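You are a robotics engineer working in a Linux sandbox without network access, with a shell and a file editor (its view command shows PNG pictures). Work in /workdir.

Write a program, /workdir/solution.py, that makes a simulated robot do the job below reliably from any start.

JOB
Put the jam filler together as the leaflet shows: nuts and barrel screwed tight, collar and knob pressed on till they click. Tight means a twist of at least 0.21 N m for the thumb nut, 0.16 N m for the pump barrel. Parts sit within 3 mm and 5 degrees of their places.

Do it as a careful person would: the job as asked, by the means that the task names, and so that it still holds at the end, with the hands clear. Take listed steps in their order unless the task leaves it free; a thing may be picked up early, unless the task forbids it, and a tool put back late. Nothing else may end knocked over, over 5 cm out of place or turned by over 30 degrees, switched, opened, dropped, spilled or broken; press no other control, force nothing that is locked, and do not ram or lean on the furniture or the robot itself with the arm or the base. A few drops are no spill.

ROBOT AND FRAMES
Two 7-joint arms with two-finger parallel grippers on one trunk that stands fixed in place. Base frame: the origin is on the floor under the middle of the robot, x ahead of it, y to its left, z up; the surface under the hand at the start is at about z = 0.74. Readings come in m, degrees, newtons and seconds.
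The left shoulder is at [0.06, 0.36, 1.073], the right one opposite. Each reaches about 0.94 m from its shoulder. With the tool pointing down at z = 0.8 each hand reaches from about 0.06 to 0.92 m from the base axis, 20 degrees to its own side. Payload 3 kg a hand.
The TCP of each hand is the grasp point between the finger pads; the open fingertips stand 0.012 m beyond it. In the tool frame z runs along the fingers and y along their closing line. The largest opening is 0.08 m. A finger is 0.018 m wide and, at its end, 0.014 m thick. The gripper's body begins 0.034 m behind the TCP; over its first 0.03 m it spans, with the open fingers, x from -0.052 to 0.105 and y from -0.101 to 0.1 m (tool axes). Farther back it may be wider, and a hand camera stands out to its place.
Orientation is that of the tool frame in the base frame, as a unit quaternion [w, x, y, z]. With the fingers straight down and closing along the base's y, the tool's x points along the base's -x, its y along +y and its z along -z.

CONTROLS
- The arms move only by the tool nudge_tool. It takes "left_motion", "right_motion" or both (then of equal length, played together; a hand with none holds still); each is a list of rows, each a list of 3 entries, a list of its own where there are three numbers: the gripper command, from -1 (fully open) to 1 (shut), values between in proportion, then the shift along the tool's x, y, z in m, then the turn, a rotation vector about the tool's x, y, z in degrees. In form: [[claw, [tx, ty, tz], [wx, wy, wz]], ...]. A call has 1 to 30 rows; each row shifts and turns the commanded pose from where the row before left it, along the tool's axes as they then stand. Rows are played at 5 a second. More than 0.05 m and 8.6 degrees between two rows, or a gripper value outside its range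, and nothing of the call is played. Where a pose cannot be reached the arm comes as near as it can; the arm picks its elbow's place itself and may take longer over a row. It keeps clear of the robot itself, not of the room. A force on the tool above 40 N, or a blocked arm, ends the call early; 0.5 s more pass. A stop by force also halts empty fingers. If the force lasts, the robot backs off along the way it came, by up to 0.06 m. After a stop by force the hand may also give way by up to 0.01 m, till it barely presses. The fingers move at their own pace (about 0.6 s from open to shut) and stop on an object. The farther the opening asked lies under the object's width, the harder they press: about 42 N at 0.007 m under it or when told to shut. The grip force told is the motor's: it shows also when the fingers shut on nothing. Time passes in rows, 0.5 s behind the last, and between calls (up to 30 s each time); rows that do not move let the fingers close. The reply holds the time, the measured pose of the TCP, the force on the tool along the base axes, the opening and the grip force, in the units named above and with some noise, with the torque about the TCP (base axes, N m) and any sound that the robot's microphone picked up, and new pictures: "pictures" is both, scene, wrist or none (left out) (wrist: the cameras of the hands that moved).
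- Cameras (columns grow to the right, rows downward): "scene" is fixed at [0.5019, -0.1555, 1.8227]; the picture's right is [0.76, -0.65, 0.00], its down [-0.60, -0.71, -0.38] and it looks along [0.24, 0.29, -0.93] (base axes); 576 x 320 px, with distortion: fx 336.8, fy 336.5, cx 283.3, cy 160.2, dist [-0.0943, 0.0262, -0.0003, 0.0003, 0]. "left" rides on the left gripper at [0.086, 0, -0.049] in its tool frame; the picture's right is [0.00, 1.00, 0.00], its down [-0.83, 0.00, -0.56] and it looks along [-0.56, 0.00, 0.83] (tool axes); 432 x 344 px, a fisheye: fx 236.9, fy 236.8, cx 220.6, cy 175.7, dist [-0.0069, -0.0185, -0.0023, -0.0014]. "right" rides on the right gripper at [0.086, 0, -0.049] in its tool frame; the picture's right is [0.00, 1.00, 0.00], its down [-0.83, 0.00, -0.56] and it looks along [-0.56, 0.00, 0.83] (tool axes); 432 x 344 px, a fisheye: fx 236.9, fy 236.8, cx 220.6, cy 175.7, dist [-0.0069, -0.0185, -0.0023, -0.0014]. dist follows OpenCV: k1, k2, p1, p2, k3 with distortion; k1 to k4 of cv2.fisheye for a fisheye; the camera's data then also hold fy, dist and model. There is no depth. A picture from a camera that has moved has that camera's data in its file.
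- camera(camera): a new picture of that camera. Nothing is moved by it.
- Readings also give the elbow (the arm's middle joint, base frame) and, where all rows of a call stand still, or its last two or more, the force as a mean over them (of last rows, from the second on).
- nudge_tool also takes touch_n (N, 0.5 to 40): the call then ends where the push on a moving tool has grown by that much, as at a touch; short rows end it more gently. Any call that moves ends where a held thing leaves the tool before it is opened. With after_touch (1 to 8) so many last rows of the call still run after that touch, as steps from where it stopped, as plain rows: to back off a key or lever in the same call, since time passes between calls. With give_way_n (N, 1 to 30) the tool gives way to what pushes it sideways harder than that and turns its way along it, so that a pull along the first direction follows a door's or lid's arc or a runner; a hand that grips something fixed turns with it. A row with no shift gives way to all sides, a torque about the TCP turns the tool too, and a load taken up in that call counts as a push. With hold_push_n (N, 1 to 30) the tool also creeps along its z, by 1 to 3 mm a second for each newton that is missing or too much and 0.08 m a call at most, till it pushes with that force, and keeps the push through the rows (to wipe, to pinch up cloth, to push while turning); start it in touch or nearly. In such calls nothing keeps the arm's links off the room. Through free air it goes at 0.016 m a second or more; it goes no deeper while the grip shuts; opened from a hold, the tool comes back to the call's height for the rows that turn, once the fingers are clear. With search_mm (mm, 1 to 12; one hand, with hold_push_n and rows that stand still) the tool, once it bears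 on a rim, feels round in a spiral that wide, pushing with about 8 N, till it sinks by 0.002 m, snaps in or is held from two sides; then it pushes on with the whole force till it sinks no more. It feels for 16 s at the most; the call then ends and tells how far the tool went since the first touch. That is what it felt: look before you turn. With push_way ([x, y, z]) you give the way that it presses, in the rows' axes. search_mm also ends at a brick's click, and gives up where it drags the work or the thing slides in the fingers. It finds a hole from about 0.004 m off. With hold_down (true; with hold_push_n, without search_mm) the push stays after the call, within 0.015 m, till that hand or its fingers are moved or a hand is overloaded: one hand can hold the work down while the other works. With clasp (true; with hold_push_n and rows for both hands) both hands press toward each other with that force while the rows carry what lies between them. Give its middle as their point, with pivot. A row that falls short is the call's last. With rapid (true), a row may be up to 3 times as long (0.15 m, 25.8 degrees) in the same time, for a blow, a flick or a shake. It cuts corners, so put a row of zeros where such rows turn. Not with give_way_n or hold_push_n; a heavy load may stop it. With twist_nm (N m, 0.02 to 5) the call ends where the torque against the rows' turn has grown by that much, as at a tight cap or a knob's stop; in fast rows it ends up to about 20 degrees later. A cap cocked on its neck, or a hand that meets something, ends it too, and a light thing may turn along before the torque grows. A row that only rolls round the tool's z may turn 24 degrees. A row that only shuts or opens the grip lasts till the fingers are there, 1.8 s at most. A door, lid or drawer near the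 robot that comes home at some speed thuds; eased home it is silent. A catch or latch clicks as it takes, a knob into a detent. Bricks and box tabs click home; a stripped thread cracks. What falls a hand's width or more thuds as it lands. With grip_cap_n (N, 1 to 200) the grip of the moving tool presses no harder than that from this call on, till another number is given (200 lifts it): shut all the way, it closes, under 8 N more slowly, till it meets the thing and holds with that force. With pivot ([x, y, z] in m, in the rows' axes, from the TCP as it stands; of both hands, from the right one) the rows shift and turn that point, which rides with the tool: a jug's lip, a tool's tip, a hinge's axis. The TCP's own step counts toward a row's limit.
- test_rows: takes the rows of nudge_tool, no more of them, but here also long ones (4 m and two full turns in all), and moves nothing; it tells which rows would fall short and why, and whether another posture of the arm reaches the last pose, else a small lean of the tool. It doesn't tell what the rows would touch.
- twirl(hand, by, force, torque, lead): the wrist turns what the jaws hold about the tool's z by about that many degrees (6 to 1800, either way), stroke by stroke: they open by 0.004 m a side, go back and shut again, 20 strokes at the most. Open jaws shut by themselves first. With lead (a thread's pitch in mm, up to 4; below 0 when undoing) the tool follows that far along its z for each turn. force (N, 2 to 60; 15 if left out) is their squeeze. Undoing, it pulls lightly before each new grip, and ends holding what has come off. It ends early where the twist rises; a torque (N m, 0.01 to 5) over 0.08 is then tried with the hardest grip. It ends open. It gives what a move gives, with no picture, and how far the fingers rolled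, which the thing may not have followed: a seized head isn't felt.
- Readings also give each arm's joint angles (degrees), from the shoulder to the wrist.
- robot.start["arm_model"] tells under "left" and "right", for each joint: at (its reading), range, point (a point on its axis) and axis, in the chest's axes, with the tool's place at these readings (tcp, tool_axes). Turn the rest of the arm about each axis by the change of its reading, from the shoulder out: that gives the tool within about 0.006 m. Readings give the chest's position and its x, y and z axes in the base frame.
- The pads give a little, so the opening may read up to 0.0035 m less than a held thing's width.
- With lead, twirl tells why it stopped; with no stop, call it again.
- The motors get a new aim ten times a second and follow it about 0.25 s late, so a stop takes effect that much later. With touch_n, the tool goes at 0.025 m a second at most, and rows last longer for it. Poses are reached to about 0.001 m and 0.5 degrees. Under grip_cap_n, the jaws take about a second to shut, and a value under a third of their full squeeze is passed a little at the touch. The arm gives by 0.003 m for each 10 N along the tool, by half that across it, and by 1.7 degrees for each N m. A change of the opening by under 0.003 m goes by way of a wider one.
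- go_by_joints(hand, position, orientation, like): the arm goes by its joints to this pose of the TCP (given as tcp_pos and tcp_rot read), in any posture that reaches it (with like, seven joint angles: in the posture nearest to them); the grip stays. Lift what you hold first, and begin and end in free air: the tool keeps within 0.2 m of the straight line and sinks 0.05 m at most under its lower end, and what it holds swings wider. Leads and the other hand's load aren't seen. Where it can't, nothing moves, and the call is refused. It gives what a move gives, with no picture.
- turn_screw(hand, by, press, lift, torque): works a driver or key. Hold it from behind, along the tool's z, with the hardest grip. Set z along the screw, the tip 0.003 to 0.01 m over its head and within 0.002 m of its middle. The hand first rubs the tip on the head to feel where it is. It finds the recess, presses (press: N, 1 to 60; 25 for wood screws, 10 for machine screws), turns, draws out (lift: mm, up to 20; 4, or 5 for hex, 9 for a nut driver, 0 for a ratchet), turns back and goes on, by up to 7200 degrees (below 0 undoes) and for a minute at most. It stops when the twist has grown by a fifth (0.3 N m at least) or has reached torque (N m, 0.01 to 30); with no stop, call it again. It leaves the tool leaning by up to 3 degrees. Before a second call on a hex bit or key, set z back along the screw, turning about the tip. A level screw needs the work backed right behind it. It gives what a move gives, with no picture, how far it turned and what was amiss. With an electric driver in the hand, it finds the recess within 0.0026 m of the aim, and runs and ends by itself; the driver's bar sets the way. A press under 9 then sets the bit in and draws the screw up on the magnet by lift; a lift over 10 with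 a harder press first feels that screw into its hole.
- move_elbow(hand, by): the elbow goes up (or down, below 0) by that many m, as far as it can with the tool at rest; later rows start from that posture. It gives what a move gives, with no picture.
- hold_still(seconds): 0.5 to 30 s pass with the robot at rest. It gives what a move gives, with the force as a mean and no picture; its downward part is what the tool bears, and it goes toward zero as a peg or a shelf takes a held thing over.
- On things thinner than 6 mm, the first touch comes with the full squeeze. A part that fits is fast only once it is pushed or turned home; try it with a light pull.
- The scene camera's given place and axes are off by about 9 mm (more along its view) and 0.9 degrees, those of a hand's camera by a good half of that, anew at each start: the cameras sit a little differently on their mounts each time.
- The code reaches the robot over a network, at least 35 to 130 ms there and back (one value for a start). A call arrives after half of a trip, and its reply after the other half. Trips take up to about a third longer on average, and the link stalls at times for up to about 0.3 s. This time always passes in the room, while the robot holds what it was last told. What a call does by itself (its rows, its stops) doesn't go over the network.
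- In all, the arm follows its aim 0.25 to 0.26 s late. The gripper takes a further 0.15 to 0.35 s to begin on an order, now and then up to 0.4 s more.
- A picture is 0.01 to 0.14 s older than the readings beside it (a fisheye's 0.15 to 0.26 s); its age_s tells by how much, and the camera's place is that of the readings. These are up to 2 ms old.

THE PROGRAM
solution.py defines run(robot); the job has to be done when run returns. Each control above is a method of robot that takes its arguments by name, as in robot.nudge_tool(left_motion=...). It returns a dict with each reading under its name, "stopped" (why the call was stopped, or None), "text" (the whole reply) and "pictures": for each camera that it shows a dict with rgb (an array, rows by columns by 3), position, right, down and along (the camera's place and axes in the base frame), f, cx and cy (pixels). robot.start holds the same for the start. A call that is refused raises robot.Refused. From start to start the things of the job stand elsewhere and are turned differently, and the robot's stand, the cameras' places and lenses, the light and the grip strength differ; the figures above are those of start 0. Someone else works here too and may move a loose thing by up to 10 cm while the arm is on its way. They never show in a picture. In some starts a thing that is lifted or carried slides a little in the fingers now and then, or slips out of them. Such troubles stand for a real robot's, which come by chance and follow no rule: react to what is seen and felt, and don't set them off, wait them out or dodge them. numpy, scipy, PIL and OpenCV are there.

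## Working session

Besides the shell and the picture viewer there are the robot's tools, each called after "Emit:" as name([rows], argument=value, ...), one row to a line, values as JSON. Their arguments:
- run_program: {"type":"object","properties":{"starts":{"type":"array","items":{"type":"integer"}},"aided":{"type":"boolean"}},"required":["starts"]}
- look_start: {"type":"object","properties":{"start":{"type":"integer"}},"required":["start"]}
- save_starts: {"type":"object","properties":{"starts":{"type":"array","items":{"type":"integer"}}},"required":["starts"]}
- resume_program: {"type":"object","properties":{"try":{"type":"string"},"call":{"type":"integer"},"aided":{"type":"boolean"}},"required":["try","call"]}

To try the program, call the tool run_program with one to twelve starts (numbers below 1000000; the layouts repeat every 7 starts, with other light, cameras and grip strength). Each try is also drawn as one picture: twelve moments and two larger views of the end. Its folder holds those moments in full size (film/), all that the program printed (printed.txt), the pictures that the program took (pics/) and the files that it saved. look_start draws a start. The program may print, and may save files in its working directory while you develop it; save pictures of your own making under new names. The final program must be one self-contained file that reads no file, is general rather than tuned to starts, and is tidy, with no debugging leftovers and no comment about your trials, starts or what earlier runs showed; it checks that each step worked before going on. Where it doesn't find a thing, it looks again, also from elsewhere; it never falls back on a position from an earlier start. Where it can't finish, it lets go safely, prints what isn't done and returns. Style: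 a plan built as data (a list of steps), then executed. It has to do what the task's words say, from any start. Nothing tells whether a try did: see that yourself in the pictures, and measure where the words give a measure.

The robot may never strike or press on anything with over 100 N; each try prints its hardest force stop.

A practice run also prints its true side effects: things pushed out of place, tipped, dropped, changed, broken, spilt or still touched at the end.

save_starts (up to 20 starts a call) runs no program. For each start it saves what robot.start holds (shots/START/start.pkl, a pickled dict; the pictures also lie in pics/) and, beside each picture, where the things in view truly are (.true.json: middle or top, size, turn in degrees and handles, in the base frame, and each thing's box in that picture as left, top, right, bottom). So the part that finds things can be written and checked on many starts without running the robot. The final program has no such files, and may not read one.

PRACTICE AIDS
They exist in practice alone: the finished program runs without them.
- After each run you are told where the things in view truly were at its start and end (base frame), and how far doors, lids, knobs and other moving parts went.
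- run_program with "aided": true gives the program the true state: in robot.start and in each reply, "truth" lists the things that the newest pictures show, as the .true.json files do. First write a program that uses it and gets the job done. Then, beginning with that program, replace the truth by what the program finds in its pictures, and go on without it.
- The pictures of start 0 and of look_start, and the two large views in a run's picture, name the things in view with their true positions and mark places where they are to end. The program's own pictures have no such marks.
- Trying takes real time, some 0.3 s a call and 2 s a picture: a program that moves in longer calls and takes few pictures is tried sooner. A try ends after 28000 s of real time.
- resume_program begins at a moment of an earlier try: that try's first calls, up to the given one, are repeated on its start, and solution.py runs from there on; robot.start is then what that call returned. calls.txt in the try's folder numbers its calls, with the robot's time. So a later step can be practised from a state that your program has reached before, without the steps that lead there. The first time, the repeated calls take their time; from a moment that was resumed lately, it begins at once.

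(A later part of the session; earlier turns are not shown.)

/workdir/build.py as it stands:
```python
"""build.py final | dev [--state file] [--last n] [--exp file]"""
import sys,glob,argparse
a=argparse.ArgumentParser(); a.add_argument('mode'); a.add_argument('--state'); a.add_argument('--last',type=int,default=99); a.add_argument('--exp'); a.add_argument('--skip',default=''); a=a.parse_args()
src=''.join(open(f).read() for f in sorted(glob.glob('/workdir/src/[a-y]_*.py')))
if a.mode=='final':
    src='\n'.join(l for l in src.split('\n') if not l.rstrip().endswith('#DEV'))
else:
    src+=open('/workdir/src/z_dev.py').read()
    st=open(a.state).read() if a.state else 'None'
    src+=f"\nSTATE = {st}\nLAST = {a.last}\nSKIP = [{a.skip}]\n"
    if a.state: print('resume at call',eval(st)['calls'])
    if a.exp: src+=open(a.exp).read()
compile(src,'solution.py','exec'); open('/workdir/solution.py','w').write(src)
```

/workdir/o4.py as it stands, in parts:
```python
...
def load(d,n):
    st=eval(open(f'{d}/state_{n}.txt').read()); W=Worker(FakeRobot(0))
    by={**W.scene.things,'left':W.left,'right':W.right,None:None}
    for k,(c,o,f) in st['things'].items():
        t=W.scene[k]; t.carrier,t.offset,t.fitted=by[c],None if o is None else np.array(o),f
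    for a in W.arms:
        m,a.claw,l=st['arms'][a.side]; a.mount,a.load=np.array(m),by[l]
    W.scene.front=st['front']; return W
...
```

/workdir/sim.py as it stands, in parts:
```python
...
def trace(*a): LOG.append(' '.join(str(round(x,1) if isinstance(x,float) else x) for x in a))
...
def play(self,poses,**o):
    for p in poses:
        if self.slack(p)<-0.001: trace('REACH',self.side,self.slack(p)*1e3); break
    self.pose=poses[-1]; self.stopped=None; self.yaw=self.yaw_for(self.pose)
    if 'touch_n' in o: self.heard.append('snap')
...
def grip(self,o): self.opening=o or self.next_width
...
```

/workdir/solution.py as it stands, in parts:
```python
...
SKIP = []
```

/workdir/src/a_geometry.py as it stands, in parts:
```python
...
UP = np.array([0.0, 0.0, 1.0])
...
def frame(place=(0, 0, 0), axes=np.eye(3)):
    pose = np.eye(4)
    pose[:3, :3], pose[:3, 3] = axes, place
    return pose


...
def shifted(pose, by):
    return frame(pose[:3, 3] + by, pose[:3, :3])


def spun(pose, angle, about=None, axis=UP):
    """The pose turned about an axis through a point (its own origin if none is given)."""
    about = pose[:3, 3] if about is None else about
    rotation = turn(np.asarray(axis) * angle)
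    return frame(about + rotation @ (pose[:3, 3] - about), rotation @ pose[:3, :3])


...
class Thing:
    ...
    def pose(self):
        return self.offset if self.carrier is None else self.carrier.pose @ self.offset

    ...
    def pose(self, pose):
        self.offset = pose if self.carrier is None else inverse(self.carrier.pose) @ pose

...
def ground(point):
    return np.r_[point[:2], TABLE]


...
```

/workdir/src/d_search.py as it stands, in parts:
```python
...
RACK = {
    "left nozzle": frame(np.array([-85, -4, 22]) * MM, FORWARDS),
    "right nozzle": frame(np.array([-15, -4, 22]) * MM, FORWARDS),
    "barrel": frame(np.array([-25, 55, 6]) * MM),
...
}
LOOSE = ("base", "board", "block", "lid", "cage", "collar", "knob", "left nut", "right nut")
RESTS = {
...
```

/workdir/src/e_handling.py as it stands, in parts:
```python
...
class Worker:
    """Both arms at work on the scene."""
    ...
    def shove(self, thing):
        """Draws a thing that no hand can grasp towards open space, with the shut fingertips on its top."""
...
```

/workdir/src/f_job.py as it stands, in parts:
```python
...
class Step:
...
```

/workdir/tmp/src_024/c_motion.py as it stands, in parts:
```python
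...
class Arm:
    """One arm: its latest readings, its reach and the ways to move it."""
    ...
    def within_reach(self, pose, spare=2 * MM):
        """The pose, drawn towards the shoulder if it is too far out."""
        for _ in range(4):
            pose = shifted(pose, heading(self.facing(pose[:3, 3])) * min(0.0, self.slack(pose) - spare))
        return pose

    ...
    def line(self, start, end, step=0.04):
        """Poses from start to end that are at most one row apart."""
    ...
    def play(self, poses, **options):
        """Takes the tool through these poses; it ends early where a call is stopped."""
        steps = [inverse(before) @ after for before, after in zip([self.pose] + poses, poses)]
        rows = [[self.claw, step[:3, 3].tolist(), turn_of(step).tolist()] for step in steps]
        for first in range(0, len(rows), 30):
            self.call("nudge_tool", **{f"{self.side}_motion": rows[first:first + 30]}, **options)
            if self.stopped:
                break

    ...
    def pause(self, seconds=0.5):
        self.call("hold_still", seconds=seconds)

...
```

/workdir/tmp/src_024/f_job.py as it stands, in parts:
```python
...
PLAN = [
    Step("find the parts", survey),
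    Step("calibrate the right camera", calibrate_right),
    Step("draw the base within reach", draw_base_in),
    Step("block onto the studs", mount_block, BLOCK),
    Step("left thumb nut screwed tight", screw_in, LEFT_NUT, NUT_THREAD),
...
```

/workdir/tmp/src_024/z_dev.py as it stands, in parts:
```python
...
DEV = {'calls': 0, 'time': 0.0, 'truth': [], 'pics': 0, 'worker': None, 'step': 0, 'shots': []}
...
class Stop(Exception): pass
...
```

```bash
cd /workdir && cat > exp/inject.py <<'E'

import os, zlib
_prepare = prepare
T0 = time.time()
def prepare(w, done):
    m = re.search(r'start(\d+)', os.getcwd())
    seed = int(m.group(1)) if m else zlib.crc32(repr((w.left.pose.round(4).tolist(), w.left.force.tolist())).encode())
    rng = DEV['rng'] = np.random.default_rng(seed)
    group = DEV['group'] = 'BC'[seed % 2]
    trace('GROUP', group, os.getcwd(), seed); print('group', group)
    DEV['limit'] = 2100
    if group == 'B':
        SKIP.extend([4, 5, 13, 14, 15, 16, 17])
        DEV['drops'] = {str(rng.choice(['left nozzle', 'right nozzle'])), 'barrel', 'piston', 'collar', 'knob'}
        DEV['shoves'] = {'collar'}
    else:
        SKIP.extend([6, 7, 8, 9, 10, 11, 12, 17])
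        DEV['drops'] = {str(rng.choice(['left nut', 'right nut'])), 'cage', 'hopper', 'lid'}
        DEV['shoves'] = {'cage'} | ({'block'} if rng.random() < 0.5 else set())
        DEV['tumble'] = True
        for n in (4, 5): PLAN[n] = Step(PLAN[n].title, put_in, PLAN[n].seat)
    _prepare(w, done)
_begin = begin
def begin(w, number, title):
    if time.time() - T0 > 5200: raise Stop()
    DEV['n%d' % number] = DEV.get('n%d' % number, 0) + 1
    seat = PLAN[number].seat
    if DEV['n%d' % number] > 5: raise Stop()
    _begin(w, number, title)
    if seat and seat.part in DEV['shoves']:
        DEV['shoves'].remove(seat.part)
        try: w.shove(w.scene[seat.part])
        except Setback as e: trace('SHOVE FAILED', e)
    DEV['force board'] = number == 9
_ways = Worker.ways
def ways(self, thing, *a, **k):
    if DEV.get('force board') and thing.name == 'piston' and DEV['n9'] == 1: return {}
    return _ways(self, thing, *a, **k)
Worker.ways = ways
_pick = Worker.pick
def pick(self, thing, arm, grip, hold):
    _pick(self, thing, arm, grip, hold)
    rng, seat = DEV['rng'], PLAN[DEV['step']].seat
    DEV['rows'] = None
    if thing.name == 'block' and DEV.pop('tumble', False):
        start = arm.pose
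        roll = rng.uniform(55, 80) * (1 if rng.random() < 0.2 else -1)
        at = ground(thing.middle) + rng.uniform(0.1, 0.8) * (self.scene['base'].place - thing.place) + UP * rng.uniform(0.14, 0.17)
        up = arm.within_reach(shifted(start, 0.14 * UP), 0.005)
        over = arm.within_reach(frame(at, start[:3, :3]), 0.005)
        arm.play(arm.line(start, up, 0.025) + arm.line(up, over, 0.03))
        axis = thing.pose[:3, 0]
        arm.play([arm.within_reach(spun(over, a, axis=axis), 0.005) for a in np.linspace(0, roll, 12)[1:]])
        trace('INJECT tumble', roll, at)
        arm.grip(0.08); arm.pause(1); 
        arm.play([arm.within_reach(shifted(spun(over, a, axis=axis), 0.04 * UP * (1 - a / roll)), 0.005) for a in np.linspace(roll, 0, 12)[1:]])
        arm.grip(0)
    elif seat and thing.name == seat.part and thing.name in DEV['drops']:
        DEV['drops'].remove(thing.name); DEV['rows'] = int(rng.integers(4, 16))
Worker.pick = pick
_call = Arm.call
def call(self, control, **k):
    key = self.side + '_motion'
    if control == 'nudge_tool' and self.load and DEV.get('rows') is not None and len(k) == 1:
        rows, n = k[key], DEV['rows']
        if n < len(rows):
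            DEV['rows'] = None
            wide = float(np.clip(1 - (self.opening + 0.008) / 0.04, -1, 1))
            trace('INJECT', self.load.name, 'row', n, 'of', len(rows))
            _call(self, control, **{key: [[wide if i >= n else r[0], *r[1:]] for i, r in enumerate(rows)]})
            _call(self, control, **{key: [[wide, [0, 0, 0], [0, 0, 0]]]})
            return _call(self, control, **{key: [[1, [0, 0, 0], [0, 0, 0]]]})
        DEV['rows'] -= len(rows)
    return _call(self, control, **k)
Arm.call = call
E
python3 build.py dev --exp exp/inject.py && cp -r src tmp/src_025
```

```text
(no output)
```

Emit:
run_program(starts=[50,51,52,53,54,55,56,57,58,59,60,61], aided=true)

```text
start 50: the program ran to its end; ended at 1308 s after 589 calls; force stops 0; side effects: none; picture: runs/025_start50/film.png
truly, at the start (base frame, m): filler base middle [0.757, 0.166, 0.784], turned -62.0 degrees; pump block middle [0.87, 0.479, 0.756], turned -108.0 degrees; jam nozzle middle [0.747, -0.043, 0.762], turned -87.0 degrees; jam nozzle middle [0.75, -0.113, 0.762], turned -87.0 degrees; valve cage middle [0.775, 0.49, 0.758], turned -79.0 degrees; valve ball middle [0.747, -0.203, 0.759], turned -87.0 degrees; jam hopper middle [0.842, -0.194, 0.796], turned -87.0 degrees; hopper lid middle [0.672, 0.452, 0.757], turned -77.0 degrees; piston middle [0.85, -0.033, 0.802], turned -87.0 degrees; thumb nut middle [0.7, 0.338, 0.747], turned -94.0 degrees; thumb nut middle [0.877, 0.343, 0.747], turned -88.0 degrees; pump barrel middle [0.853, -0.098, 0.783], turned -87.0 degrees; barrel collar middle [0.586, 0.006, 0.748], turned -89.0 degrees; pump knob middle [0.64, -0.087, 0.755], turned -95.0 degrees; draining board middle [0.799, -0.126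, 0.752], turned -87.0 degrees
truly, at the end (base frame, m): filler base middle [0.678, 0.174, 0.784], turned -73.0 degrees; pump block middle [0.693, 0.179, 0.796], turned -73.0 degrees; jam nozzle middle [0.62, 0.204, 0.794], turned -73.0 degrees; jam nozzle middle [0.647, 0.118, 0.794], turned 107.0 degrees; valve cage middle [0.781, 0.59, 0.758], turned -74.0 degrees; jam hopper middle [0.624, -0.302, 0.79], turned -88.0 degrees; hopper lid middle [0.672, 0.452, 0.757], turned -77.0 degrees; piston middle [0.889, 0.001, 0.75], turned 57.0 degrees; thumb nut middle [0.73, 0.359, 0.747], turned -113.0 degrees; thumb nut middle [0.877, 0.343, 0.747], turned -88.0 degrees; pump barrel middle [0.712, 0.147, 0.832], turned -78.0 degrees; barrel collar middle [0.6, 0.03, 0.748], turned -83.0 degrees; pump knob middle [0.64, -0.087, 0.755], turned -95.0 degrees
group B
right nozzle into its socket: the right nozzle has slipped out of the fingers
pump barrel screwed tight: the barrel has slipped out of the fingers
draw the piston within reach: the fingers missed the board
piston into the barrel: the piston has slipped out of the fingers
piston into the barrel: no hand can get at the piston
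piston into the barrel: no hand can get at the piston
piston into the barrel: no hand can get at the piston
piston into the barrel: no hand can get at the piston
stop
step 10 time 1308.3 pics 138 real 2483

start 51: the program ran to its end; ended at 1810 s after 766 calls; force stops 0; side effects: none; picture: runs/025_start51/film.png
truly, at the start (base frame, m): filler base middle [0.812, 0.155, 0.784], turned -109.0 degrees; pump block middle [0.844, 0.427, 0.756], turned -86.0 degrees; jam nozzle middle [0.778, -0.04, 0.762], turned -91.0 degrees; jam nozzle middle [0.776, -0.11, 0.762], turned -91.0 degrees; valve cage middle [0.765, 0.549, 0.758], turned -114.0 degrees; valve ball middle [0.767, -0.199, 0.759], turned -91.0 degrees; jam hopper middle [0.862, -0.196, 0.796], turned -91.0 degrees; hopper lid middle [0.662, 0.45, 0.757], turned -80.0 degrees; piston middle [0.881, -0.037, 0.802], turned -91.0 degrees; thumb nut middle [0.658, 0.296, 0.747], turned -105.0 degrees; thumb nut middle [0.761, 0.354, 0.747], turned -88.0 degrees; pump barrel middle [0.879, -0.102, 0.783], turned -91.0 degrees; barrel collar middle [0.604, 0.034, 0.748], turned -82.0 degrees; pump knob middle [0.671, -0.103, 0.755], turned -75.0 degrees; draining board middle [0.824, -0.126, 0.752], turned -91.0 degrees
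truly, at the end (base frame, m): filler base middle [0.68, 0.166, 0.784], turned -66.0 degrees; pump block middle [0.695, 0.173, 0.796], turned -66.0 degrees; jam nozzle middle [0.778, -0.04, 0.762], turned -91.0 degrees; jam nozzle middle [0.776, -0.11, 0.762], turned -91.0 degrees; jam hopper middle [0.689, 0.209, 0.862], turned -98.0 degrees; hopper lid middle [0.69, 0.209, 0.921], turned -80.0 degrees; piston middle [0.881, -0.038, 0.802], turned -92.0 degrees; thumb nut middle [0.736, 0.101, 0.827], turned -71.0 degrees; thumb nut middle [0.67, 0.251, 0.827], turned -88.0 degrees; pump barrel middle [0.879, -0.102, 0.783], turned -91.0 degrees; barrel collar middle [0.604, 0.034, 0.748], turned -82.0 degrees; pump knob middle [0.671, -0.103, 0.755], turned -75.0 degrees
group C
block onto the studs: the block has slipped out of the fingers
left thumb nut screwed tight: the left nut does not go in
valve cage into the blue ring: the cage has slipped out of the fingers
hopper over the cage: the hopper has slipped out of the fingers
hopper over the cage: no hand can take the hopper to its place
lid onto the hopper: the lid has slipped out of the fingers
the jam filler is put together
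step 16 time 1810.0 pics 177 real 3754

start 52: the program ran to its end; ended at 948 s after 467 calls; force stops 0; side effects: none; picture: runs/025_start52/film.png
truly, at the start (base frame, m): filler base middle [0.787, 0.187, 0.784], turned -109.0 degrees; pump block middle [0.915, 0.453, 0.756], turned -98.0 degrees; jam nozzle middle [0.758, -0.008, 0.762], turned -91.0 degrees; jam nozzle middle [0.757, -0.078, 0.762], turned -91.0 degrees; valve cage middle [0.799, 0.534, 0.758], turned -86.0 degrees; valve ball middle [0.748, -0.168, 0.759], turned -91.0 degrees; jam hopper middle [0.843, -0.164, 0.796], turned -91.0 degrees; hopper lid middle [0.665, 0.46, 0.757], turned -116.0 degrees; piston middle [0.861, -0.005, 0.802], turned -91.0 degrees; thumb nut middle [0.823, 0.393, 0.747], turned -109.0 degrees; thumb nut middle [0.827, 0.455, 0.747], turned -76.0 degrees; pump barrel middle [0.86, -0.07, 0.783], turned -91.0 degrees; barrel collar middle [0.588, -0.003, 0.748], turned -99.0 degrees; pump knob middle [0.619, -0.108, 0.755], turned -101.0 degrees; draining board middle [0.804, -0.094, 0.752], turned -91.0 degrees
truly, at the end (base frame, m): filler base middle [0.682, 0.181, 0.784], turned -67.0 degrees; pump block middle [0.697, 0.187, 0.796], turned -67.0 degrees; jam nozzle middle [0.622, 0.204, 0.794], turned -67.0 degrees; jam nozzle middle [0.658, 0.121, 0.794], turned -66.0 degrees; valve cage middle [0.799, 0.534, 0.758], turned -86.0 degrees; valve ball middle [0.747, -0.168, 0.759], turned -91.0 degrees; jam hopper middle [0.842, -0.323, 0.79], turned -73.0 degrees; hopper lid middle [0.665, 0.46, 0.757], turned -116.0 degrees; piston middle [0.803, 0.033, 0.75], turned 40.0 degrees; thumb nut middle [0.787, 0.29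, 0.747], turned -126.0 degrees; thumb nut middle [0.72, 0.563, 0.747], turned -35.0 degrees; pump barrel middle [0.719, 0.158, 0.832], turned -85.0 degrees; barrel collar middle [0.588, -0.003, 0.748], turned -99.0 degrees; pump knob middle [0.619, -0.108, 0.755], turned -101.0 degrees; draining board middle [0.804, -0.094, 0.752], turned -91.0 degrees
group B
right nozzle into its socket: the right nozzle has slipped out of the fingers
pump barrel screwed tight: the barrel has slipped out of the fingers
draw the piston within reach: the fingers missed the board
piston into the barrel: the piston has slipped out of the fingers
piston into the barrel: no hand can get at the piston
piston into the barrel: no hand can get at the piston
piston into the barrel: no hand can get at the piston
piston into the barrel: no hand can get at the piston
stop
step 10 time 948.3 pics 103 real 1755

start 53: the program ran to its end; ended at 2100 s after 816 calls; force stops 0; side effects: none; picture: runs/025_start53/film.png
truly, at the start (base frame, m): filler base middle [0.77, 0.162, 0.784], turned -68.0 degrees; pump block middle [0.844, 0.432, 0.756], turned -96.0 degrees; jam nozzle middle [0.78, -0.081, 0.762], turned -87.0 degrees; jam nozzle middle [0.783, -0.151, 0.762], turned -87.0 degrees; valve cage middle [0.766, 0.481, 0.758], turned -81.0 degrees; valve ball middle [0.78, -0.241, 0.759], turned -87.0 degrees; jam hopper middle [0.875, -0.232, 0.796], turned -87.0 degrees; hopper lid middle [0.672, 0.455, 0.757], turned -98.0 degrees; piston middle [0.882, -0.071, 0.802], turned -87.0 degrees; thumb nut middle [0.752, 0.335, 0.747], turned -84.0 degrees; thumb nut middle [0.642, 0.338, 0.747], turned -87.0 degrees; pump barrel middle [0.885, -0.136, 0.783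], turned -87.0 degrees; barrel collar middle [0.658, -0.038, 0.748], turned -110.0 degrees; pump knob middle [0.648, -0.114, 0.755], turned -119.0 degrees
truly, at the end (base frame, m): filler base middle [0.675, 0.173, 0.784], turned -74.0 degrees; pump block middle [0.69, 0.178, 0.796], turned -74.0 degrees; jam nozzle middle [0.78, -0.081, 0.762], turned -87.0 degrees; jam nozzle middle [0.783, -0.151, 0.762], turned -87.0 degrees; valve cage middle [0.689, 0.215, 0.812], turned -155.0 degrees; valve ball middle [0.689, 0.215, 0.823], turned -44.0 degrees; jam hopper middle [0.749, -0.001, 0.778], turned -110.0 degrees; hopper lid middle [0.747, 0.459, 0.757], turned -115.0 degrees; piston middle [0.882, -0.071, 0.802], turned -87.0 degrees; thumb nut middle [0.677, 0.259, 0.827], turned -97.0 degrees; thumb nut middle [0.722, 0.101, 0.827], turned 61.0 degrees; pump barrel middle [0.885, -0.136, 0.783], turned -87.0 degrees; barrel collar middle [0.658, -0.038, 0.748], turned -110.0 degrees; pump knob middle [0.648, -0.114, 0.755], turned -119.0 degrees; draining board middle [0.832, -0.163, 0.752], turned -87.0 degrees
group C
block onto the studs: the block has slipped out of the fingers
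block onto the studs: the lid is not where it was
right thumb nut screwed tight: the right nut has slipped out of the fingers
valve cage into the blue ring: the cage has slipped out of the fingers
hopper over the cage: the hopper has slipped out of the fingers
hopper over the cage: no hand can take the hopper to its place
stop
step 15 time 2100.1 pics 207 real 4236

start 54: the program ran to its end; ended at 483 s after 255 calls; force stops 0; side effects: none; picture: runs/025_start54/film.png
truly, at the start (base frame, m): filler base middle [0.832, 0.165, 0.784], turned -93.0 degrees; pump block middle [0.916, 0.458, 0.756], turned -89.0 degrees; jam nozzle middle [0.824, -0.04, 0.762], turned -112.0 degrees; jam nozzle middle [0.798, -0.104, 0.762], turned -112.0 degrees; valve cage middle [0.647, 0.508, 0.758], turned -123.0 degrees; valve ball middle [0.757, -0.185, 0.759], turned -112.0 degrees; jam hopper middle [0.847, -0.216, 0.796], turned -112.0 degrees; hopper lid middle [0.663, 0.402, 0.757], turned -98.0 degrees; piston middle [0.921, -0.074, 0.802], turned -112.0 degrees; thumb nut middle [0.691, 0.272, 0.747], turned -70.0 degrees; thumb nut middle [0.804, 0.485, 0.747], turned -97.0 degrees; pump barrel middle [0.897, -0.134, 0.783], turned -112.0 degrees; barrel collar middle [0.648, 0.027, 0.748], turned -77.0 degrees; pump knob middle [0.625, -0.101, 0.755], turned -114.0 degrees; draining board middle [0.836, -0.136, 0.752], turned -112.0 degrees
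truly, at the end (base frame, m): filler base middle [0.68, 0.169, 0.784], turned -66.0 degrees; pump block middle [0.694, 0.175, 0.796], turned -66.0 degrees; jam nozzle middle [0.775, 0.068, 0.75], turned -73.0 degrees; jam nozzle middle [0.798, -0.104, 0.762], turned -112.0 degrees; valve cage middle [0.647, 0.508, 0.758], turned -123.0 degrees; valve ball middle [0.757, -0.185, 0.759], turned -112.0 degrees; jam hopper middle [0.847, -0.216, 0.796], turned -112.0 degrees; hopper lid middle [0.663, 0.402, 0.757], turned -98.0 degrees; piston middle [0.921, -0.074, 0.802], turned -112.0 degrees; thumb nut middle [0.747, 0.34, 0.747], turned -67.0 degrees; thumb nut middle [0.729, 0.501, 0.747], turned -75.0 degrees; pump barrel middle [0.897, -0.134, 0.783], turned -112.0 degrees; barrel collar middle [0.678, -0.029, 0.748], turned -79.0 degrees; pump knob middle [0.625, -0.101, 0.755], turned -114.0 degrees; draining board middle [0.836, -0.136, 0.752], turned -112.0 degrees
group B
left nozzle into its socket: the left nozzle has slipped out of the fingers
left nozzle into its socket: no hand can get at the left nozzle
left nozzle into its socket: no hand can get at the left nozzle
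left nozzle into its socket: no hand can get at the left nozzle
left nozzle into its socket: no hand can get at the left nozzle
stop
step 6 time 483.2 pics 56 real 899

start 55: the program ran to its end; ended at 1326 s after 419 calls; force stops 0; side effects: none; picture: runs/025_start55/film.png
truly, at the start (base frame, m): filler base middle [0.761, 0.171, 0.784], turned -66.0 degrees; pump block middle [0.861, 0.43, 0.756], turned -91.0 degrees; jam nozzle middle [0.841, -0.059, 0.762], turned -117.0 degrees; jam nozzle middle [0.809, -0.122, 0.762], turned -117.0 degrees; valve cage middle [0.772, 0.516, 0.758], turned -57.0 degrees; valve ball middle [0.762, -0.199, 0.759], turned -117.0 degrees; jam hopper middle [0.85, -0.237, 0.796], turned -117.0 degrees; hopper lid middle [0.664, 0.432, 0.757], turned -59.0 degrees; piston middle [0.935, -0.101, 0.802], turned -117.0 degrees; thumb nut middle [0.783, 0.364, 0.747], turned -122.0 degrees; thumb nut middle [0.781, 0.441, 0.747], turned -85.0 degrees; pump barrel middle [0.906, -0.159, 0.783], turned -117.0 degrees; barrel collar middle [0.609, 0.0, 0.748], turned -83.0 degrees; pump knob middle [0.622, -0.141, 0.755], turned -71.0 degrees; draining board middle [0.845, -0.157, 0.752], turned -117.0 degrees
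truly, at the end (base frame, m): filler base middle [0.676, 0.174, 0.784], turned -74.0 degrees; pump block middle [0.575, 0.332, 0.763], turned -72.0 degrees; jam nozzle middle [0.841, -0.059, 0.762], turned -117.0 degrees; jam nozzle middle [0.809, -0.122, 0.762], turned -117.0 degrees; valve cage middle [0.772, 0.516, 0.758], turned -57.0 degrees; valve ball middle [0.762, -0.199, 0.759], turned -117.0 degrees; jam hopper middle [0.85, -0.237, 0.796], turned -117.0 degrees; hopper lid middle [0.709, 0.443, 0.757], turned 119.0 degrees; piston middle [0.935, -0.101, 0.802], turned -117.0 degrees; thumb nut middle [0.752, 0.34, 0.747], turned -129.0 degrees; thumb nut middle [0.7, 0.54, 0.747], turned -76.0 degrees; pump barrel middle [0.906, -0.159, 0.783], turned -117.0 degrees; barrel collar middle [0.609, 0.0, 0.748], turned -83.0 degrees; pump knob middle [0.622, -0.141, 0.755], turned -71.0 degrees; draining board middle [0.845, -0.157, 0.752], turned -117.0 degrees
group C
block onto the studs: the block has slipped out of the fingers
block onto the studs: the block is nowhere to be seen
block onto the studs: the block is nowhere to be seen
block onto the studs: the block is nowhere to be seen
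block onto the studs: the block is nowhere to be seen
stop
step 3 time 1325.8 pics 113 real 3749

start 56: the program ran to its end; ended at 1445 s after 636 calls; force stops 1, the hardest at 40 N; side effects: filler piston is still touched; picture: runs/025_start56/film.png
truly, at the start (base frame, m): filler base middle [0.794, 0.173, 0.784], turned -75.0 degrees; pump block middle [0.916, 0.46, 0.756], turned -106.0 degrees; jam nozzle middle [0.758, -0.077, 0.762], turned -89.0 degrees; jam nozzle middle [0.759, -0.147, 0.762], turned -89.0 degrees; valve cage middle [0.774, 0.525, 0.758], turned -105.0 degrees; valve ball middle [0.754, -0.237, 0.759], turned -89.0 degrees; jam hopper middle [0.849, -0.23, 0.796], turned -89.0 degrees; hopper lid middle [0.679, 0.439, 0.757], turned -79.0 degrees; piston middle [0.861, -0.07, 0.802], turned -89.0 degrees; thumb nut middle [0.647, 0.26, 0.747], turned -58.0 degrees; thumb nut middle [0.741, 0.343, 0.747], turned -86.0 degrees; pump barrel middle [0.862, -0.135, 0.783], turned -89.0 degrees; barrel collar middle [0.611, 0.09, 0.748], turned -74.0 degrees; pump knob middle [0.658, -0.091, 0.755], turned -86.0 degrees; draining board middle [0.808, -0.161, 0.752], turned -89.0 degrees
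truly, at the end (base frame, m): filler base middle [0.678, 0.169, 0.784], turned -65.0 degrees; pump block middle [0.692, 0.177, 0.797], turned -65.0 degrees; jam nozzle middle [0.617, 0.192, 0.799], turned -65.0 degrees; jam nozzle middle [0.654, 0.111, 0.799], turned -66.0 degrees; valve cage middle [0.774, 0.525, 0.758], turned -105.0 degrees; valve ball middle [0.754, -0.237, 0.759], turned -89.0 degrees; jam hopper middle [0.617, -0.261, 0.79], turned -92.0 degrees; hopper lid middle [0.62, 0.539, 0.757], turned -69.0 degrees; thumb nut middle [0.605, 0.339, 0.747], turned -43.0 degrees; thumb nut middle [0.741, 0.343, 0.747], turned -86.0 degrees; pump barrel middle [0.717, 0.149, 0.832], turned -107.0 degrees; barrel collar middle [0.921, 0.09, 0.759], turned 77.0 degrees; pump knob middle [0.658, -0.091, 0.755], turned -86.0 degrees; jam filler leaflet middle [1.118, 0.249, 0.873], turned -94.0 degrees; draining board middle [0.808, -0.161, 0.752], turned -89.0 degrees
group B
left nozzle into its socket: the left nozzle has slipped out of the fingers
pump barrel screwed tight: the barrel has slipped out of the fingers
draw the piston within reach: the fingers missed the board
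piston into the barrel: the piston has slipped out of the fingers
collar pressed onto the barrel: the collar has slipped out of the fingers
collar pressed onto the barrel: the left hand did not arrive (stopped in row 28 (left hand): the arm was blocked (forearm on something outside); the commanded pose is now the measured one)
collar pressed onto the barrel: the left hand did not arrive (stopped in row 5 (left hand): the arm was blocked (forearm on something outside); the commanded pose is now the measured one)
collar pressed onto the barrel: the left hand did not arrive (stopped in row 5 (left hand): the arm was blocked (forearm on something outside); the commanded pose is now the measured one)
collar pressed onto the barrel: the left hand did not arrive (stopped in row 6 (left hand): the arm was blocked (forearm on something outside); the commanded pose is now the measured one)
stop
step 11 time 1444.8 pics 149 real 2822

start 57: the program ran to its end; ended at 1173 s after 377 calls; force stops 0; side effects: none; picture: runs/025_start57/film.png
truly, at the start (base frame, m): filler base middle [0.757, 0.166, 0.784], turned -62.0 degrees; pump block middle [0.87, 0.479, 0.756], turned -108.0 degrees; jam nozzle middle [0.747, -0.043, 0.762], turned -87.0 degrees; jam nozzle middle [0.75, -0.113, 0.762], turned -87.0 degrees; valve cage middle [0.775, 0.49, 0.758], turned -79.0 degrees; valve ball middle [0.747, -0.203, 0.759], turned -87.0 degrees; jam hopper middle [0.842, -0.194, 0.796], turned -87.0 degrees; hopper lid middle [0.672, 0.452, 0.757], turned -77.0 degrees; piston middle [0.85, -0.033, 0.802], turned -87.0 degrees; thumb nut middle [0.7, 0.338, 0.747], turned -94.0 degrees; thumb nut middle [0.877, 0.343, 0.747], turned -88.0 degrees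; pump barrel middle [0.853, -0.098, 0.783], turned -87.0 degrees; barrel collar middle [0.586, 0.006, 0.748], turned -89.0 degrees; pump knob middle [0.64, -0.087, 0.755], turned -95.0 degrees; draining board middle [0.799, -0.126, 0.752], turned -87.0 degrees
truly, at the end (base frame, m): filler base middle [0.679, 0.173, 0.784], turned -73.0 degrees; pump block middle [0.575, 0.379, 0.76], turned -139.0 degrees; jam nozzle middle [0.747, -0.043, 0.762], turned -87.0 degrees; jam nozzle middle [0.75, -0.113, 0.762], turned -87.0 degrees; valve cage middle [0.77, 0.6, 0.758], turned -41.0 degrees; valve ball middle [0.747, -0.203, 0.759], turned -87.0 degrees; jam hopper middle [0.842, -0.194, 0.796], turned -87.0 degrees; hopper lid middle [0.673, 0.451, 0.757], turned -76.0 degrees; piston middle [0.85, -0.033, 0.802], turned -87.0 degrees; thumb nut middle [0.73, 0.36, 0.747], turned -110.0 degrees; thumb nut middle [0.877, 0.343, 0.747], turned -88.0 degrees; pump barrel middle [0.853, -0.098, 0.783], turned -87.0 degrees; barrel collar middle [0.586, 0.006, 0.748], turned -89.0 degrees; pump knob middle [0.64, -0.087, 0.755], turned -95.0 degrees; draining board middle [0.799, -0.126, 0.752], turned -87.0 degrees
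group C
block onto the studs: the block is not where it was
block onto the studs: the block has slipped out of the fingers
block onto the studs: the block is nowhere to be seen
block onto the studs: the block is nowhere to be seen
block onto the studs: the block is nowhere to be seen
stop
step 3 time 1173.0 pics 102 real 3491

start 58: the program ran to its end; ended at 1849 s after 798 calls; force stops 0; side effects: none; picture: runs/025_start58/film.png
truly, at the start (base frame, m): filler base middle [0.812, 0.155, 0.784], turned -109.0 degrees; pump block middle [0.844, 0.427, 0.756], turned -86.0 degrees; jam nozzle middle [0.778, -0.04, 0.762], turned -91.0 degrees; jam nozzle middle [0.776, -0.11, 0.762], turned -91.0 degrees; valve cage middle [0.765, 0.549, 0.758], turned -114.0 degrees; valve ball middle [0.767, -0.199, 0.759], turned -91.0 degrees; jam hopper middle [0.862, -0.196, 0.796], turned -91.0 degrees; hopper lid middle [0.662, 0.45, 0.757], turned -80.0 degrees; piston middle [0.881, -0.037, 0.802], turned -91.0 degrees; thumb nut middle [0.658, 0.296, 0.747], turned -105.0 degrees; thumb nut middle [0.761, 0.354, 0.747], turned -88.0 degrees; pump barrel middle [0.879, -0.102, 0.783], turned -91.0 degrees; barrel collar middle [0.604, 0.034, 0.748], turned -82.0 degrees; pump knob middle [0.671, -0.103, 0.755], turned -75.0 degrees; draining board middle [0.824, -0.126, 0.752], turned -91.0 degrees
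truly, at the end (base frame, m): filler base middle [0.674, 0.166, 0.784], turned -67.0 degrees; pump block middle [0.689, 0.172, 0.796], turned -67.0 degrees; jam nozzle middle [0.614, 0.19, 0.794], turned -67.0 degrees; jam nozzle middle [0.65, 0.107, 0.794], turned -69.0 degrees; valve cage middle [0.765, 0.549, 0.758], turned -114.0 degrees; valve ball middle [0.767, -0.199, 0.759], turned -91.0 degrees; jam hopper middle [0.629, -0.211, 0.79], turned -119.0 degrees; hopper lid middle [0.662, 0.45, 0.757], turned -80.0 degrees; piston middle [0.711, 0.143, 0.85], turned -68.0 degrees; thumb nut middle [0.73, 0.1, 0.819], turned -136.0 degrees; thumb nut middle [0.761, 0.354, 0.747], turned -88.0 degrees; pump barrel middle [0.712, 0.143, 0.832], turned 104.0 degrees; barrel collar middle [0.712, 0.143, 0.869], turned -160.0 degrees; pump knob middle [0.711, 0.143, 0.91], turned -64.0 degrees
group B
draw the base within reach: the right nut is not where it was
right nozzle into its socket: the right nozzle has slipped out of the fingers
pump barrel screwed tight: the barrel has slipped out of the fingers
draw the piston within reach: the fingers missed the board
piston into the barrel: the piston has slipped out of the fingers
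collar pressed onto the barrel: the collar has slipped out of the fingers
knob pressed onto the rod: the knob has slipped out of the fingers
the jam filler is put together
step 12 time 1848.6 pics 188 real 3259

start 59: the program ran to its end; ended at 1660 s after 681 calls; force stops 0; side effects: filler ball is still touched; picture: runs/025_start59/film.png
truly, at the start (base frame, m): filler base middle [0.787, 0.187, 0.784], turned -109.0 degrees; pump block middle [0.915, 0.453, 0.756], turned -98.0 degrees; jam nozzle middle [0.758, -0.008, 0.762], turned -91.0 degrees; jam nozzle middle [0.757, -0.078, 0.762], turned -91.0 degrees; valve cage middle [0.799, 0.534, 0.758], turned -86.0 degrees; valve ball middle [0.748, -0.168, 0.759], turned -91.0 degrees; jam hopper middle [0.843, -0.164, 0.796], turned -91.0 degrees; hopper lid middle [0.665, 0.46, 0.757], turned -116.0 degrees; piston middle [0.861, -0.005, 0.802], turned -91.0 degrees; thumb nut middle [0.823, 0.393, 0.747], turned -109.0 degrees; thumb nut middle [0.827, 0.455, 0.747], turned -76.0 degrees; pump barrel middle [0.86, -0.07, 0.783], turned -91.0 degrees; barrel collar middle [0.588, -0.003, 0.748], turned -99.0 degrees; pump knob middle [0.619, -0.108, 0.755], turned -101.0 degrees; draining board middle [0.804, -0.094, 0.752], turned -91.0 degrees
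truly, at the end (base frame, m): filler base middle [0.686, 0.187, 0.784], turned -66.0 degrees; pump block middle [0.7, 0.192, 0.796], turned -66.0 degrees; jam nozzle middle [0.758, -0.008, 0.762], turned -91.0 degrees; jam nozzle middle [0.757, -0.078, 0.762], turned -91.0 degrees; valve cage middle [0.694, 0.229, 0.812], turned -84.0 degrees; valve ball middle [0.715, 0.051, 0.831], turned -70.0 degrees; jam hopper middle [0.843, -0.164, 0.796], turned -91.0 degrees; hopper lid middle [0.706, 0.531, 0.757], turned -107.0 degrees; piston middle [0.861, -0.005, 0.802], turned -91.0 degrees; thumb nut middle [0.676, 0.272, 0.827], turned -102.0 degrees; thumb nut middle [0.741, 0.122, 0.827], turned 69.0 degrees; pump barrel middle [0.86, -0.07, 0.783], turned -91.0 degrees; barrel collar middle [0.588, -0.003, 0.748], turned -99.0 degrees; pump knob middle [0.619, -0.108, 0.755], turned -101.0 degrees; draining board middle [0.804, -0.094, 0.752], turned -91.0 degrees; jam filler leaflet middle [1.094, 0.285, 0.873], turned -94.0 degrees
group C
block onto the studs: the block has slipped out of the fingers
block onto the studs: the block is nowhere to be seen
right thumb nut screwed tight: the right nut has slipped out of the fingers
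valve cage into the blue ring: the cage has slipped out of the fingers
valve ball into the cage: the right hand did not arrive (out of reach)
valve ball into the cage: the right hand did not arrive (out of reach)
valve ball into the cage: the right hand did not arrive (out of reach)
valve ball into the cage: the right hand did not arrive (out of reach)
valve ball into the cage: the right hand did not arrive (out of reach)
stop
step 14 time 1659.7 pics 160 real 3687

start 60: the program ran to its end; ended at 2159 s after 818 calls; force stops 2, the hardest at 40 N; side effects: none; picture: runs/025_start60/film.png
truly, at the start (base frame, m): filler base middle [0.77, 0.162, 0.784], turned -68.0 degrees; pump block middle [0.844, 0.432, 0.756], turned -96.0 degrees; jam nozzle middle [0.78, -0.081, 0.762], turned -87.0 degrees; jam nozzle middle [0.783, -0.151, 0.762], turned -87.0 degrees; valve cage middle [0.766, 0.481, 0.758], turned -81.0 degrees; valve ball middle [0.78, -0.241, 0.759], turned -87.0 degrees; jam hopper middle [0.875, -0.232, 0.796], turned -87.0 degrees; hopper lid middle [0.672, 0.455, 0.757], turned -98.0 degrees; piston middle [0.882, -0.071, 0.802], turned -87.0 degrees; thumb nut middle [0.752, 0.335, 0.747], turned -84.0 degrees; thumb nut middle [0.642, 0.338, 0.747], turned -87.0 degrees; pump barrel middle [0.885, -0.136, 0.783], turned -87.0 degrees; barrel collar middle [0.658, -0.038, 0.748], turned -110.0 degrees; pump knob middle [0.648, -0.114, 0.755], turned -119.0 degrees
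truly, at the end (base frame, m): filler base middle [0.673, 0.175, 0.784], turned -75.0 degrees; pump block middle [0.688, 0.18, 0.796], turned -75.0 degrees; jam nozzle middle [0.616, 0.206, 0.794], turned -73.0 degrees; jam nozzle middle [0.64, 0.12, 0.794], turned -75.0 degrees; valve cage middle [0.766, 0.481, 0.758], turned -81.0 degrees; valve ball middle [0.78, -0.241, 0.759], turned -87.0 degrees; jam hopper middle [0.64, -0.229, 0.79], turned -131.0 degrees; hopper lid middle [0.672, 0.455, 0.757], turned -98.0 degrees; piston middle [0.882, -0.071, 0.802], turned -87.0 degrees; thumb nut middle [0.752, 0.335, 0.747], turned -84.0 degrees; thumb nut middle [0.642, 0.338, 0.747], turned -87.0 degrees; pump barrel middle [0.706, 0.147, 0.832], turned -57.0 degrees; barrel collar middle [0.658, -0.038, 0.748], turned -110.0 degrees; pump knob middle [0.648, -0.114, 0.755], turned -119.0 degrees; draining board middle [0.831, -0.164, 0.752], turned -87.0 degrees; jam filler leaflet middle [1.031, 0.37, 0.873], turned -94.0 degrees
group B
block onto the studs: the block is not where it was
left nozzle into its socket: the left nozzle has slipped out of the fingers
left nozzle into its socket: no hand can take the left nozzle to its place
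pump barrel screwed tight: the barrel has slipped out of the fingers
stop
step 8 time 2158.9 pics 217 real 4131

start 61: the program ran to its end; ended at 1057 s after 377 calls; force stops 0; side effects: filler block on the floor; picture: runs/025_start61/film.png
truly, at the start (base frame, m): filler base middle [0.832, 0.165, 0.784], turned -93.0 degrees; pump block middle [0.916, 0.458, 0.756], turned -89.0 degrees; jam nozzle middle [0.824, -0.04, 0.762], turned -112.0 degrees; jam nozzle middle [0.798, -0.104, 0.762], turned -112.0 degrees; valve cage middle [0.647, 0.508, 0.758], turned -123.0 degrees; valve ball middle [0.757, -0.185, 0.759], turned -112.0 degrees; jam hopper middle [0.847, -0.216, 0.796], turned -112.0 degrees; hopper lid middle [0.663, 0.402, 0.757], turned -98.0 degrees; piston middle [0.921, -0.074, 0.802], turned -112.0 degrees; thumb nut middle [0.691, 0.272, 0.747], turned -70.0 degrees; thumb nut middle [0.804, 0.485, 0.747], turned -97.0 degrees; pump barrel middle [0.897, -0.134, 0.783], turned -112.0 degrees; barrel collar middle [0.648, 0.027, 0.748], turned -77.0 degrees; pump knob middle [0.625, -0.101, 0.755], turned -114.0 degrees; draining board middle [0.836, -0.136, 0.752], turned -112.0 degrees
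truly, at the end (base frame, m): filler base middle [0.68, 0.168, 0.784], turned -66.0 degrees; pump block middle [0.419, 0.214, 0.033], turned -148.0 degrees; jam nozzle middle [0.824, -0.04, 0.762], turned -112.0 degrees; jam nozzle middle [0.798, -0.104, 0.762], turned -112.0 degrees; valve cage middle [0.647, 0.508, 0.758], turned -123.0 degrees; valve ball middle [0.757, -0.185, 0.759], turned -112.0 degrees; jam hopper middle [0.847, -0.216, 0.796], turned -112.0 degrees; hopper lid middle [0.663, 0.402, 0.757], turned -98.0 degrees; piston middle [0.921, -0.074, 0.802], turned -112.0 degrees; thumb nut middle [0.749, 0.339, 0.747], turned -54.0 degrees; thumb nut middle [0.754, 0.446, 0.747], turned -101.0 degrees; pump barrel middle [0.897, -0.134, 0.783], turned -112.0 degrees; barrel collar middle [0.679, -0.031, 0.748], turned -75.0 degrees; pump knob middle [0.625, -0.101, 0.755], turned -114.0 degrees; jam filler leaflet middle [1.111, 0.318, 0.873], turned -88.0 degrees
group C
block onto the studs: the left nut is not where it was
block onto the studs: the block has slipped out of the fingers
block onto the studs: the block is nowhere to be seen
block onto the studs: the block is nowhere to be seen
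block onto the studs: the block is nowhere to be seen
stop
step 3 time 1057.0 pics 99 real 3308
```

```bash
cd /workdir; for d in runs/02[0-4]_start*; do r=$(grep -h "DROPPED" $d/log.txt 2>/dev/null | awk '{printf "%s %s %s; ", $1,$3,$4}'); [ -n "$r" ] && echo "$(basename $d): $r"; done; ls runs | sed 's/_.*//' | uniq -c | tail -8; for s in 50 51 52 53 54 55 56 57 58 59 60 61; do echo "$s: $(grep -E 'INJECT|DROPPED' runs/025_start$s/log.txt | awk '{printf "%s%s %s; ", ($2=="INJECT"?"I":"D"),$1,$3}')"; done
```

```text
020_start15: 274.3 left nut; 
020_start24: 232.7 block [0.806; 
023_start28: 274.6 lid [0.6319; 435.2 block [; 
023_start29: 257.2 cage [0.7185; 437.0 block [0.6856; 
023_start35: 659.9 block [0.7365; 2142.5 ball [0.7102; 
023_start37: 857.1 block [0.7189; 
024_start44: 244.7 block [0.8117; 
024_start46: 225.4 block [0.6923; 
      3 018
      8 019
     12 020
      5 021
      1 022
     12 023
     12 024
     12 025
50: I334.1 right; D346.0 right; I560.3 barrel; D572.5 barrel; I920.6 piston; D932.2 piston; 
51: I300.0 tumble; D316.4 block; I487.4 left; I645.5 cage; D656.8 cage; I929.4 hopper; D942.8 hopper; I1689.6 lid; D1699.9 lid; 
52: I307.8 right; D318.0 right; I453.5 barrel; D464.0 barrel; I730.2 piston; D739.9 piston; 
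53: I187.3 tumble; D203.1 block; I754.2 right; D764.7 right; I1139.4 cage; D1150.2 cage; I1312.2 hopper; D1325.1 hopper; 
54: I341.7 left; D353.9 left; 
55: I255.8 tumble; D272.8 block; 
56: I351.6 left; D363.3 left; I741.5 barrel; D754.4 barrel; I1036.7 piston; D1047.9 piston; I1249.1 collar; D1259.4 collar; 
57: I421.5 tumble; D438.5 block; 
58: I555.4 right; D566.8 right; I726.6 barrel; D737.9 barrel; I1007.0 piston; D1017.8 piston; I1465.5 collar; D1475.7 collar; I1677.3 knob; D1687.6 knob; 
59: I234.9 tumble; D251.0 block; I880.2 right; D892.5 right; I1260.0 cage; D1274.1 cage; 
60: I339.4 left; D351.5 left; I1842.8 barrel; D1855.3 barrel; 
61: I320.9 tumble; D336.8 block; 
```

```bash
cd /workdir && V=1 W=200 ./lg 25 50 "=====.9" | head -40
```

```text
 880.8 ===== 9 draw the piston within reach
 882.7 MARK 9 call 419
 882.7 choose board right 0 49.785 7 0
 889.7 #420 l 22 [ 389.4 458.8 1042.1] y0.3 t0.3 F 0.2 -0.4 -0.6 M 0.03 0.02 0.0 w 55.1 0.0
 894.2 #421 r 19 [710.5 -63.4 809.4] y17.1 t0.1 F 0.2 0.0 0.8 M 0.0 -0.01 -0.01 w 39.7 0.0
 895.4 confirm board q 0.97 pic 94 [ 797.8 -125.9 740. ] yaw -87.3 d [-1.7 -0.6 0. ] err [-0.2 0.1 -0.5] tyaw -88.0 ttilt 0
 896.5 #424 r 1 [707.9 -66.1 806.8] y17.6 t0.1 F -0.6 -0.1 -0.1 M 0.03 -0.01 0.0 w 39.7 0.0
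 899.3 #425 r 11 {touch_n: 4} [707.6 -65.3 762.6] y17.6 t0.1 F 0.2 0.3 0.3 M 0.01 -0.04 -0.01 w 39.7 0.1
 900.5 hidden board 95
 901.9 #428 r 1 [707.4 -64.9 762.7] y17.7 t0.2 F 0.9 0.1 0.3 M 0.02 0.0 0.0 w 0.0 33.9
 901.9 SETBACK the fingers missed the board
 901.9 ===== 9 draw the piston within reach
 903.1 MARK 9 call 429
 907.0 #432 r 1 [707.4 -64.9 762.7] y17.7 t0.2 F 0.3 0.2 -0.2 M -0.01 0.03 -0.01 w 12.1 0.2
 908.4 #433 r 4 [707.1 -64.9 801.9] y17.7 t0.2 F 0.2 0.7 -0.4 M 0.03 0.02 -0.02 w 12.1 0.0
 908.4 ===== 10 piston into the barrel
 909.8 MARK 10 call 434
 909.8 choose piston right 0 45.839 5 20
 912.7 #435 r 9 [847.7 -33.3 892.7] y17.6 t19.9 F 0.7 0.0 -0.4 M -0.02 0.0 -0.02 w 26.0 0.0
 913.8 confirm piston q 0.97 pic 96 [847.4 -33.4 746. ] yaw -87.5 d [-1.9 -0.9 0. ] err [-1.6 -0.4 0. ] tyaw -88.0 ttilt 0
 917.1 #438 r 12 {touch_n: 4} [848. -33.3 846.2] y17.6 t20.0 F 0.8 -0.1 -0.1 M -0.01 -0.01 0.01 w 26.0 0.1
 918.2 confirm piston q 0.99 pic 97 [847.2 -33.6 746. ] yaw -87.1 d [-0.1 -0.2 0. ] err [-1.8 -0.6 0. ] tyaw -88.0 ttilt 0
 919.4 #441 r 1 [846.6 -33.8 847.1] y17.6 t20.0 F 0.1 0.6 0.3 M -0.01 0.01 0.0 w 26.0 0.0
 920.6 #442 r 1 [846.6 -33.9 847.1] y17.6 t20.0 F 0.8 0.5 0.4 M -0.02 0.04 0.0 w 7.1 43.9
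 920.6 INJECT piston row 14 of 17
 925.2 #443 r 17 [ 709.7 145.9 1020.3] y32.2 t20.0 F 0.3 -0.6 0.5 M -0.02 -0.01 -0.02 w 15.4 0.0 heard: thud
 926.1 #444 r 1 [ 709.7 145.9 1020.3] y32.2 t20.0 F -0.1 -0.4 0.7 M -0.01 -0.02 0.0 w 15.4 0.0
 927.3 #445 r 1 [ 709.7 145.9 1020.4] y32.2 t20.0 F -0.1 1.1 -0.4 M -0.01 -0.02 0.01 w 0.0 32.4
 928.5 SETBACK the piston has slipped out of the fingers
 928.5 ===== 10 piston into the barrel
 929.9 MARK 10 call 448
 932.2 DROPPED piston [0.7104 0.1464 0.9752]
 933.5 #451 r 1 [ 709.7 145.9 1020.3] y32.2 t20.0 F -0.9 -0.1 -0.6 M -0.01 0.0 0.01 w 12.0 0.1
 934.9 #452 r 4 [ 710. 144.6 1060.4] y32.2 t20.1 F 0.0 0.1 0.0 M 0.03 0.02 -0.03 w 12.0 0.1
 940.0 #453 r 22 [ 386.7 -458. 1041.7] y-0.1 t0.2 F -0.3 -0.2 0.8 M 0.0 0.0 0.0 w 12.0 0.1
 943.6 #454 l 14 [683.4 155.6 967.6] y-18.3 t0.2 F -0.1 -0.4 -0.1 M 0.02 0.0 -0.02 w 55.1 0.1
 944.8 confirm base q 0.99 pic 99 [677. 174.2 740. ] yaw -73.0 d [ 0.3 -0.4 0. ] err [-1. 0.2 1.8] tyaw -73.0 ttilt 0
 944.8 sound piston q 0.26 pic 99 [711.3 147.3 793.9] yaw -73.0 lean [-0.1 0.1] d err [-177.6 146.4 99.9] tyaw 57.0 ttilt 90
 949.2 #457 l 14 [687.3 180.8 960.4] y-97.9 t15.1 F -0.6 -0.4 -1.2 M -0.01 0.0 0.02 w 55.1 0.0
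 950.4 confirm base q 0.98 pic 100 [676.9 174.2 740. ] yaw -73.0 d [-0. -0.2 0. ] err [-1.1 0.2 1.8] tyaw -73.0 ttilt 0
```

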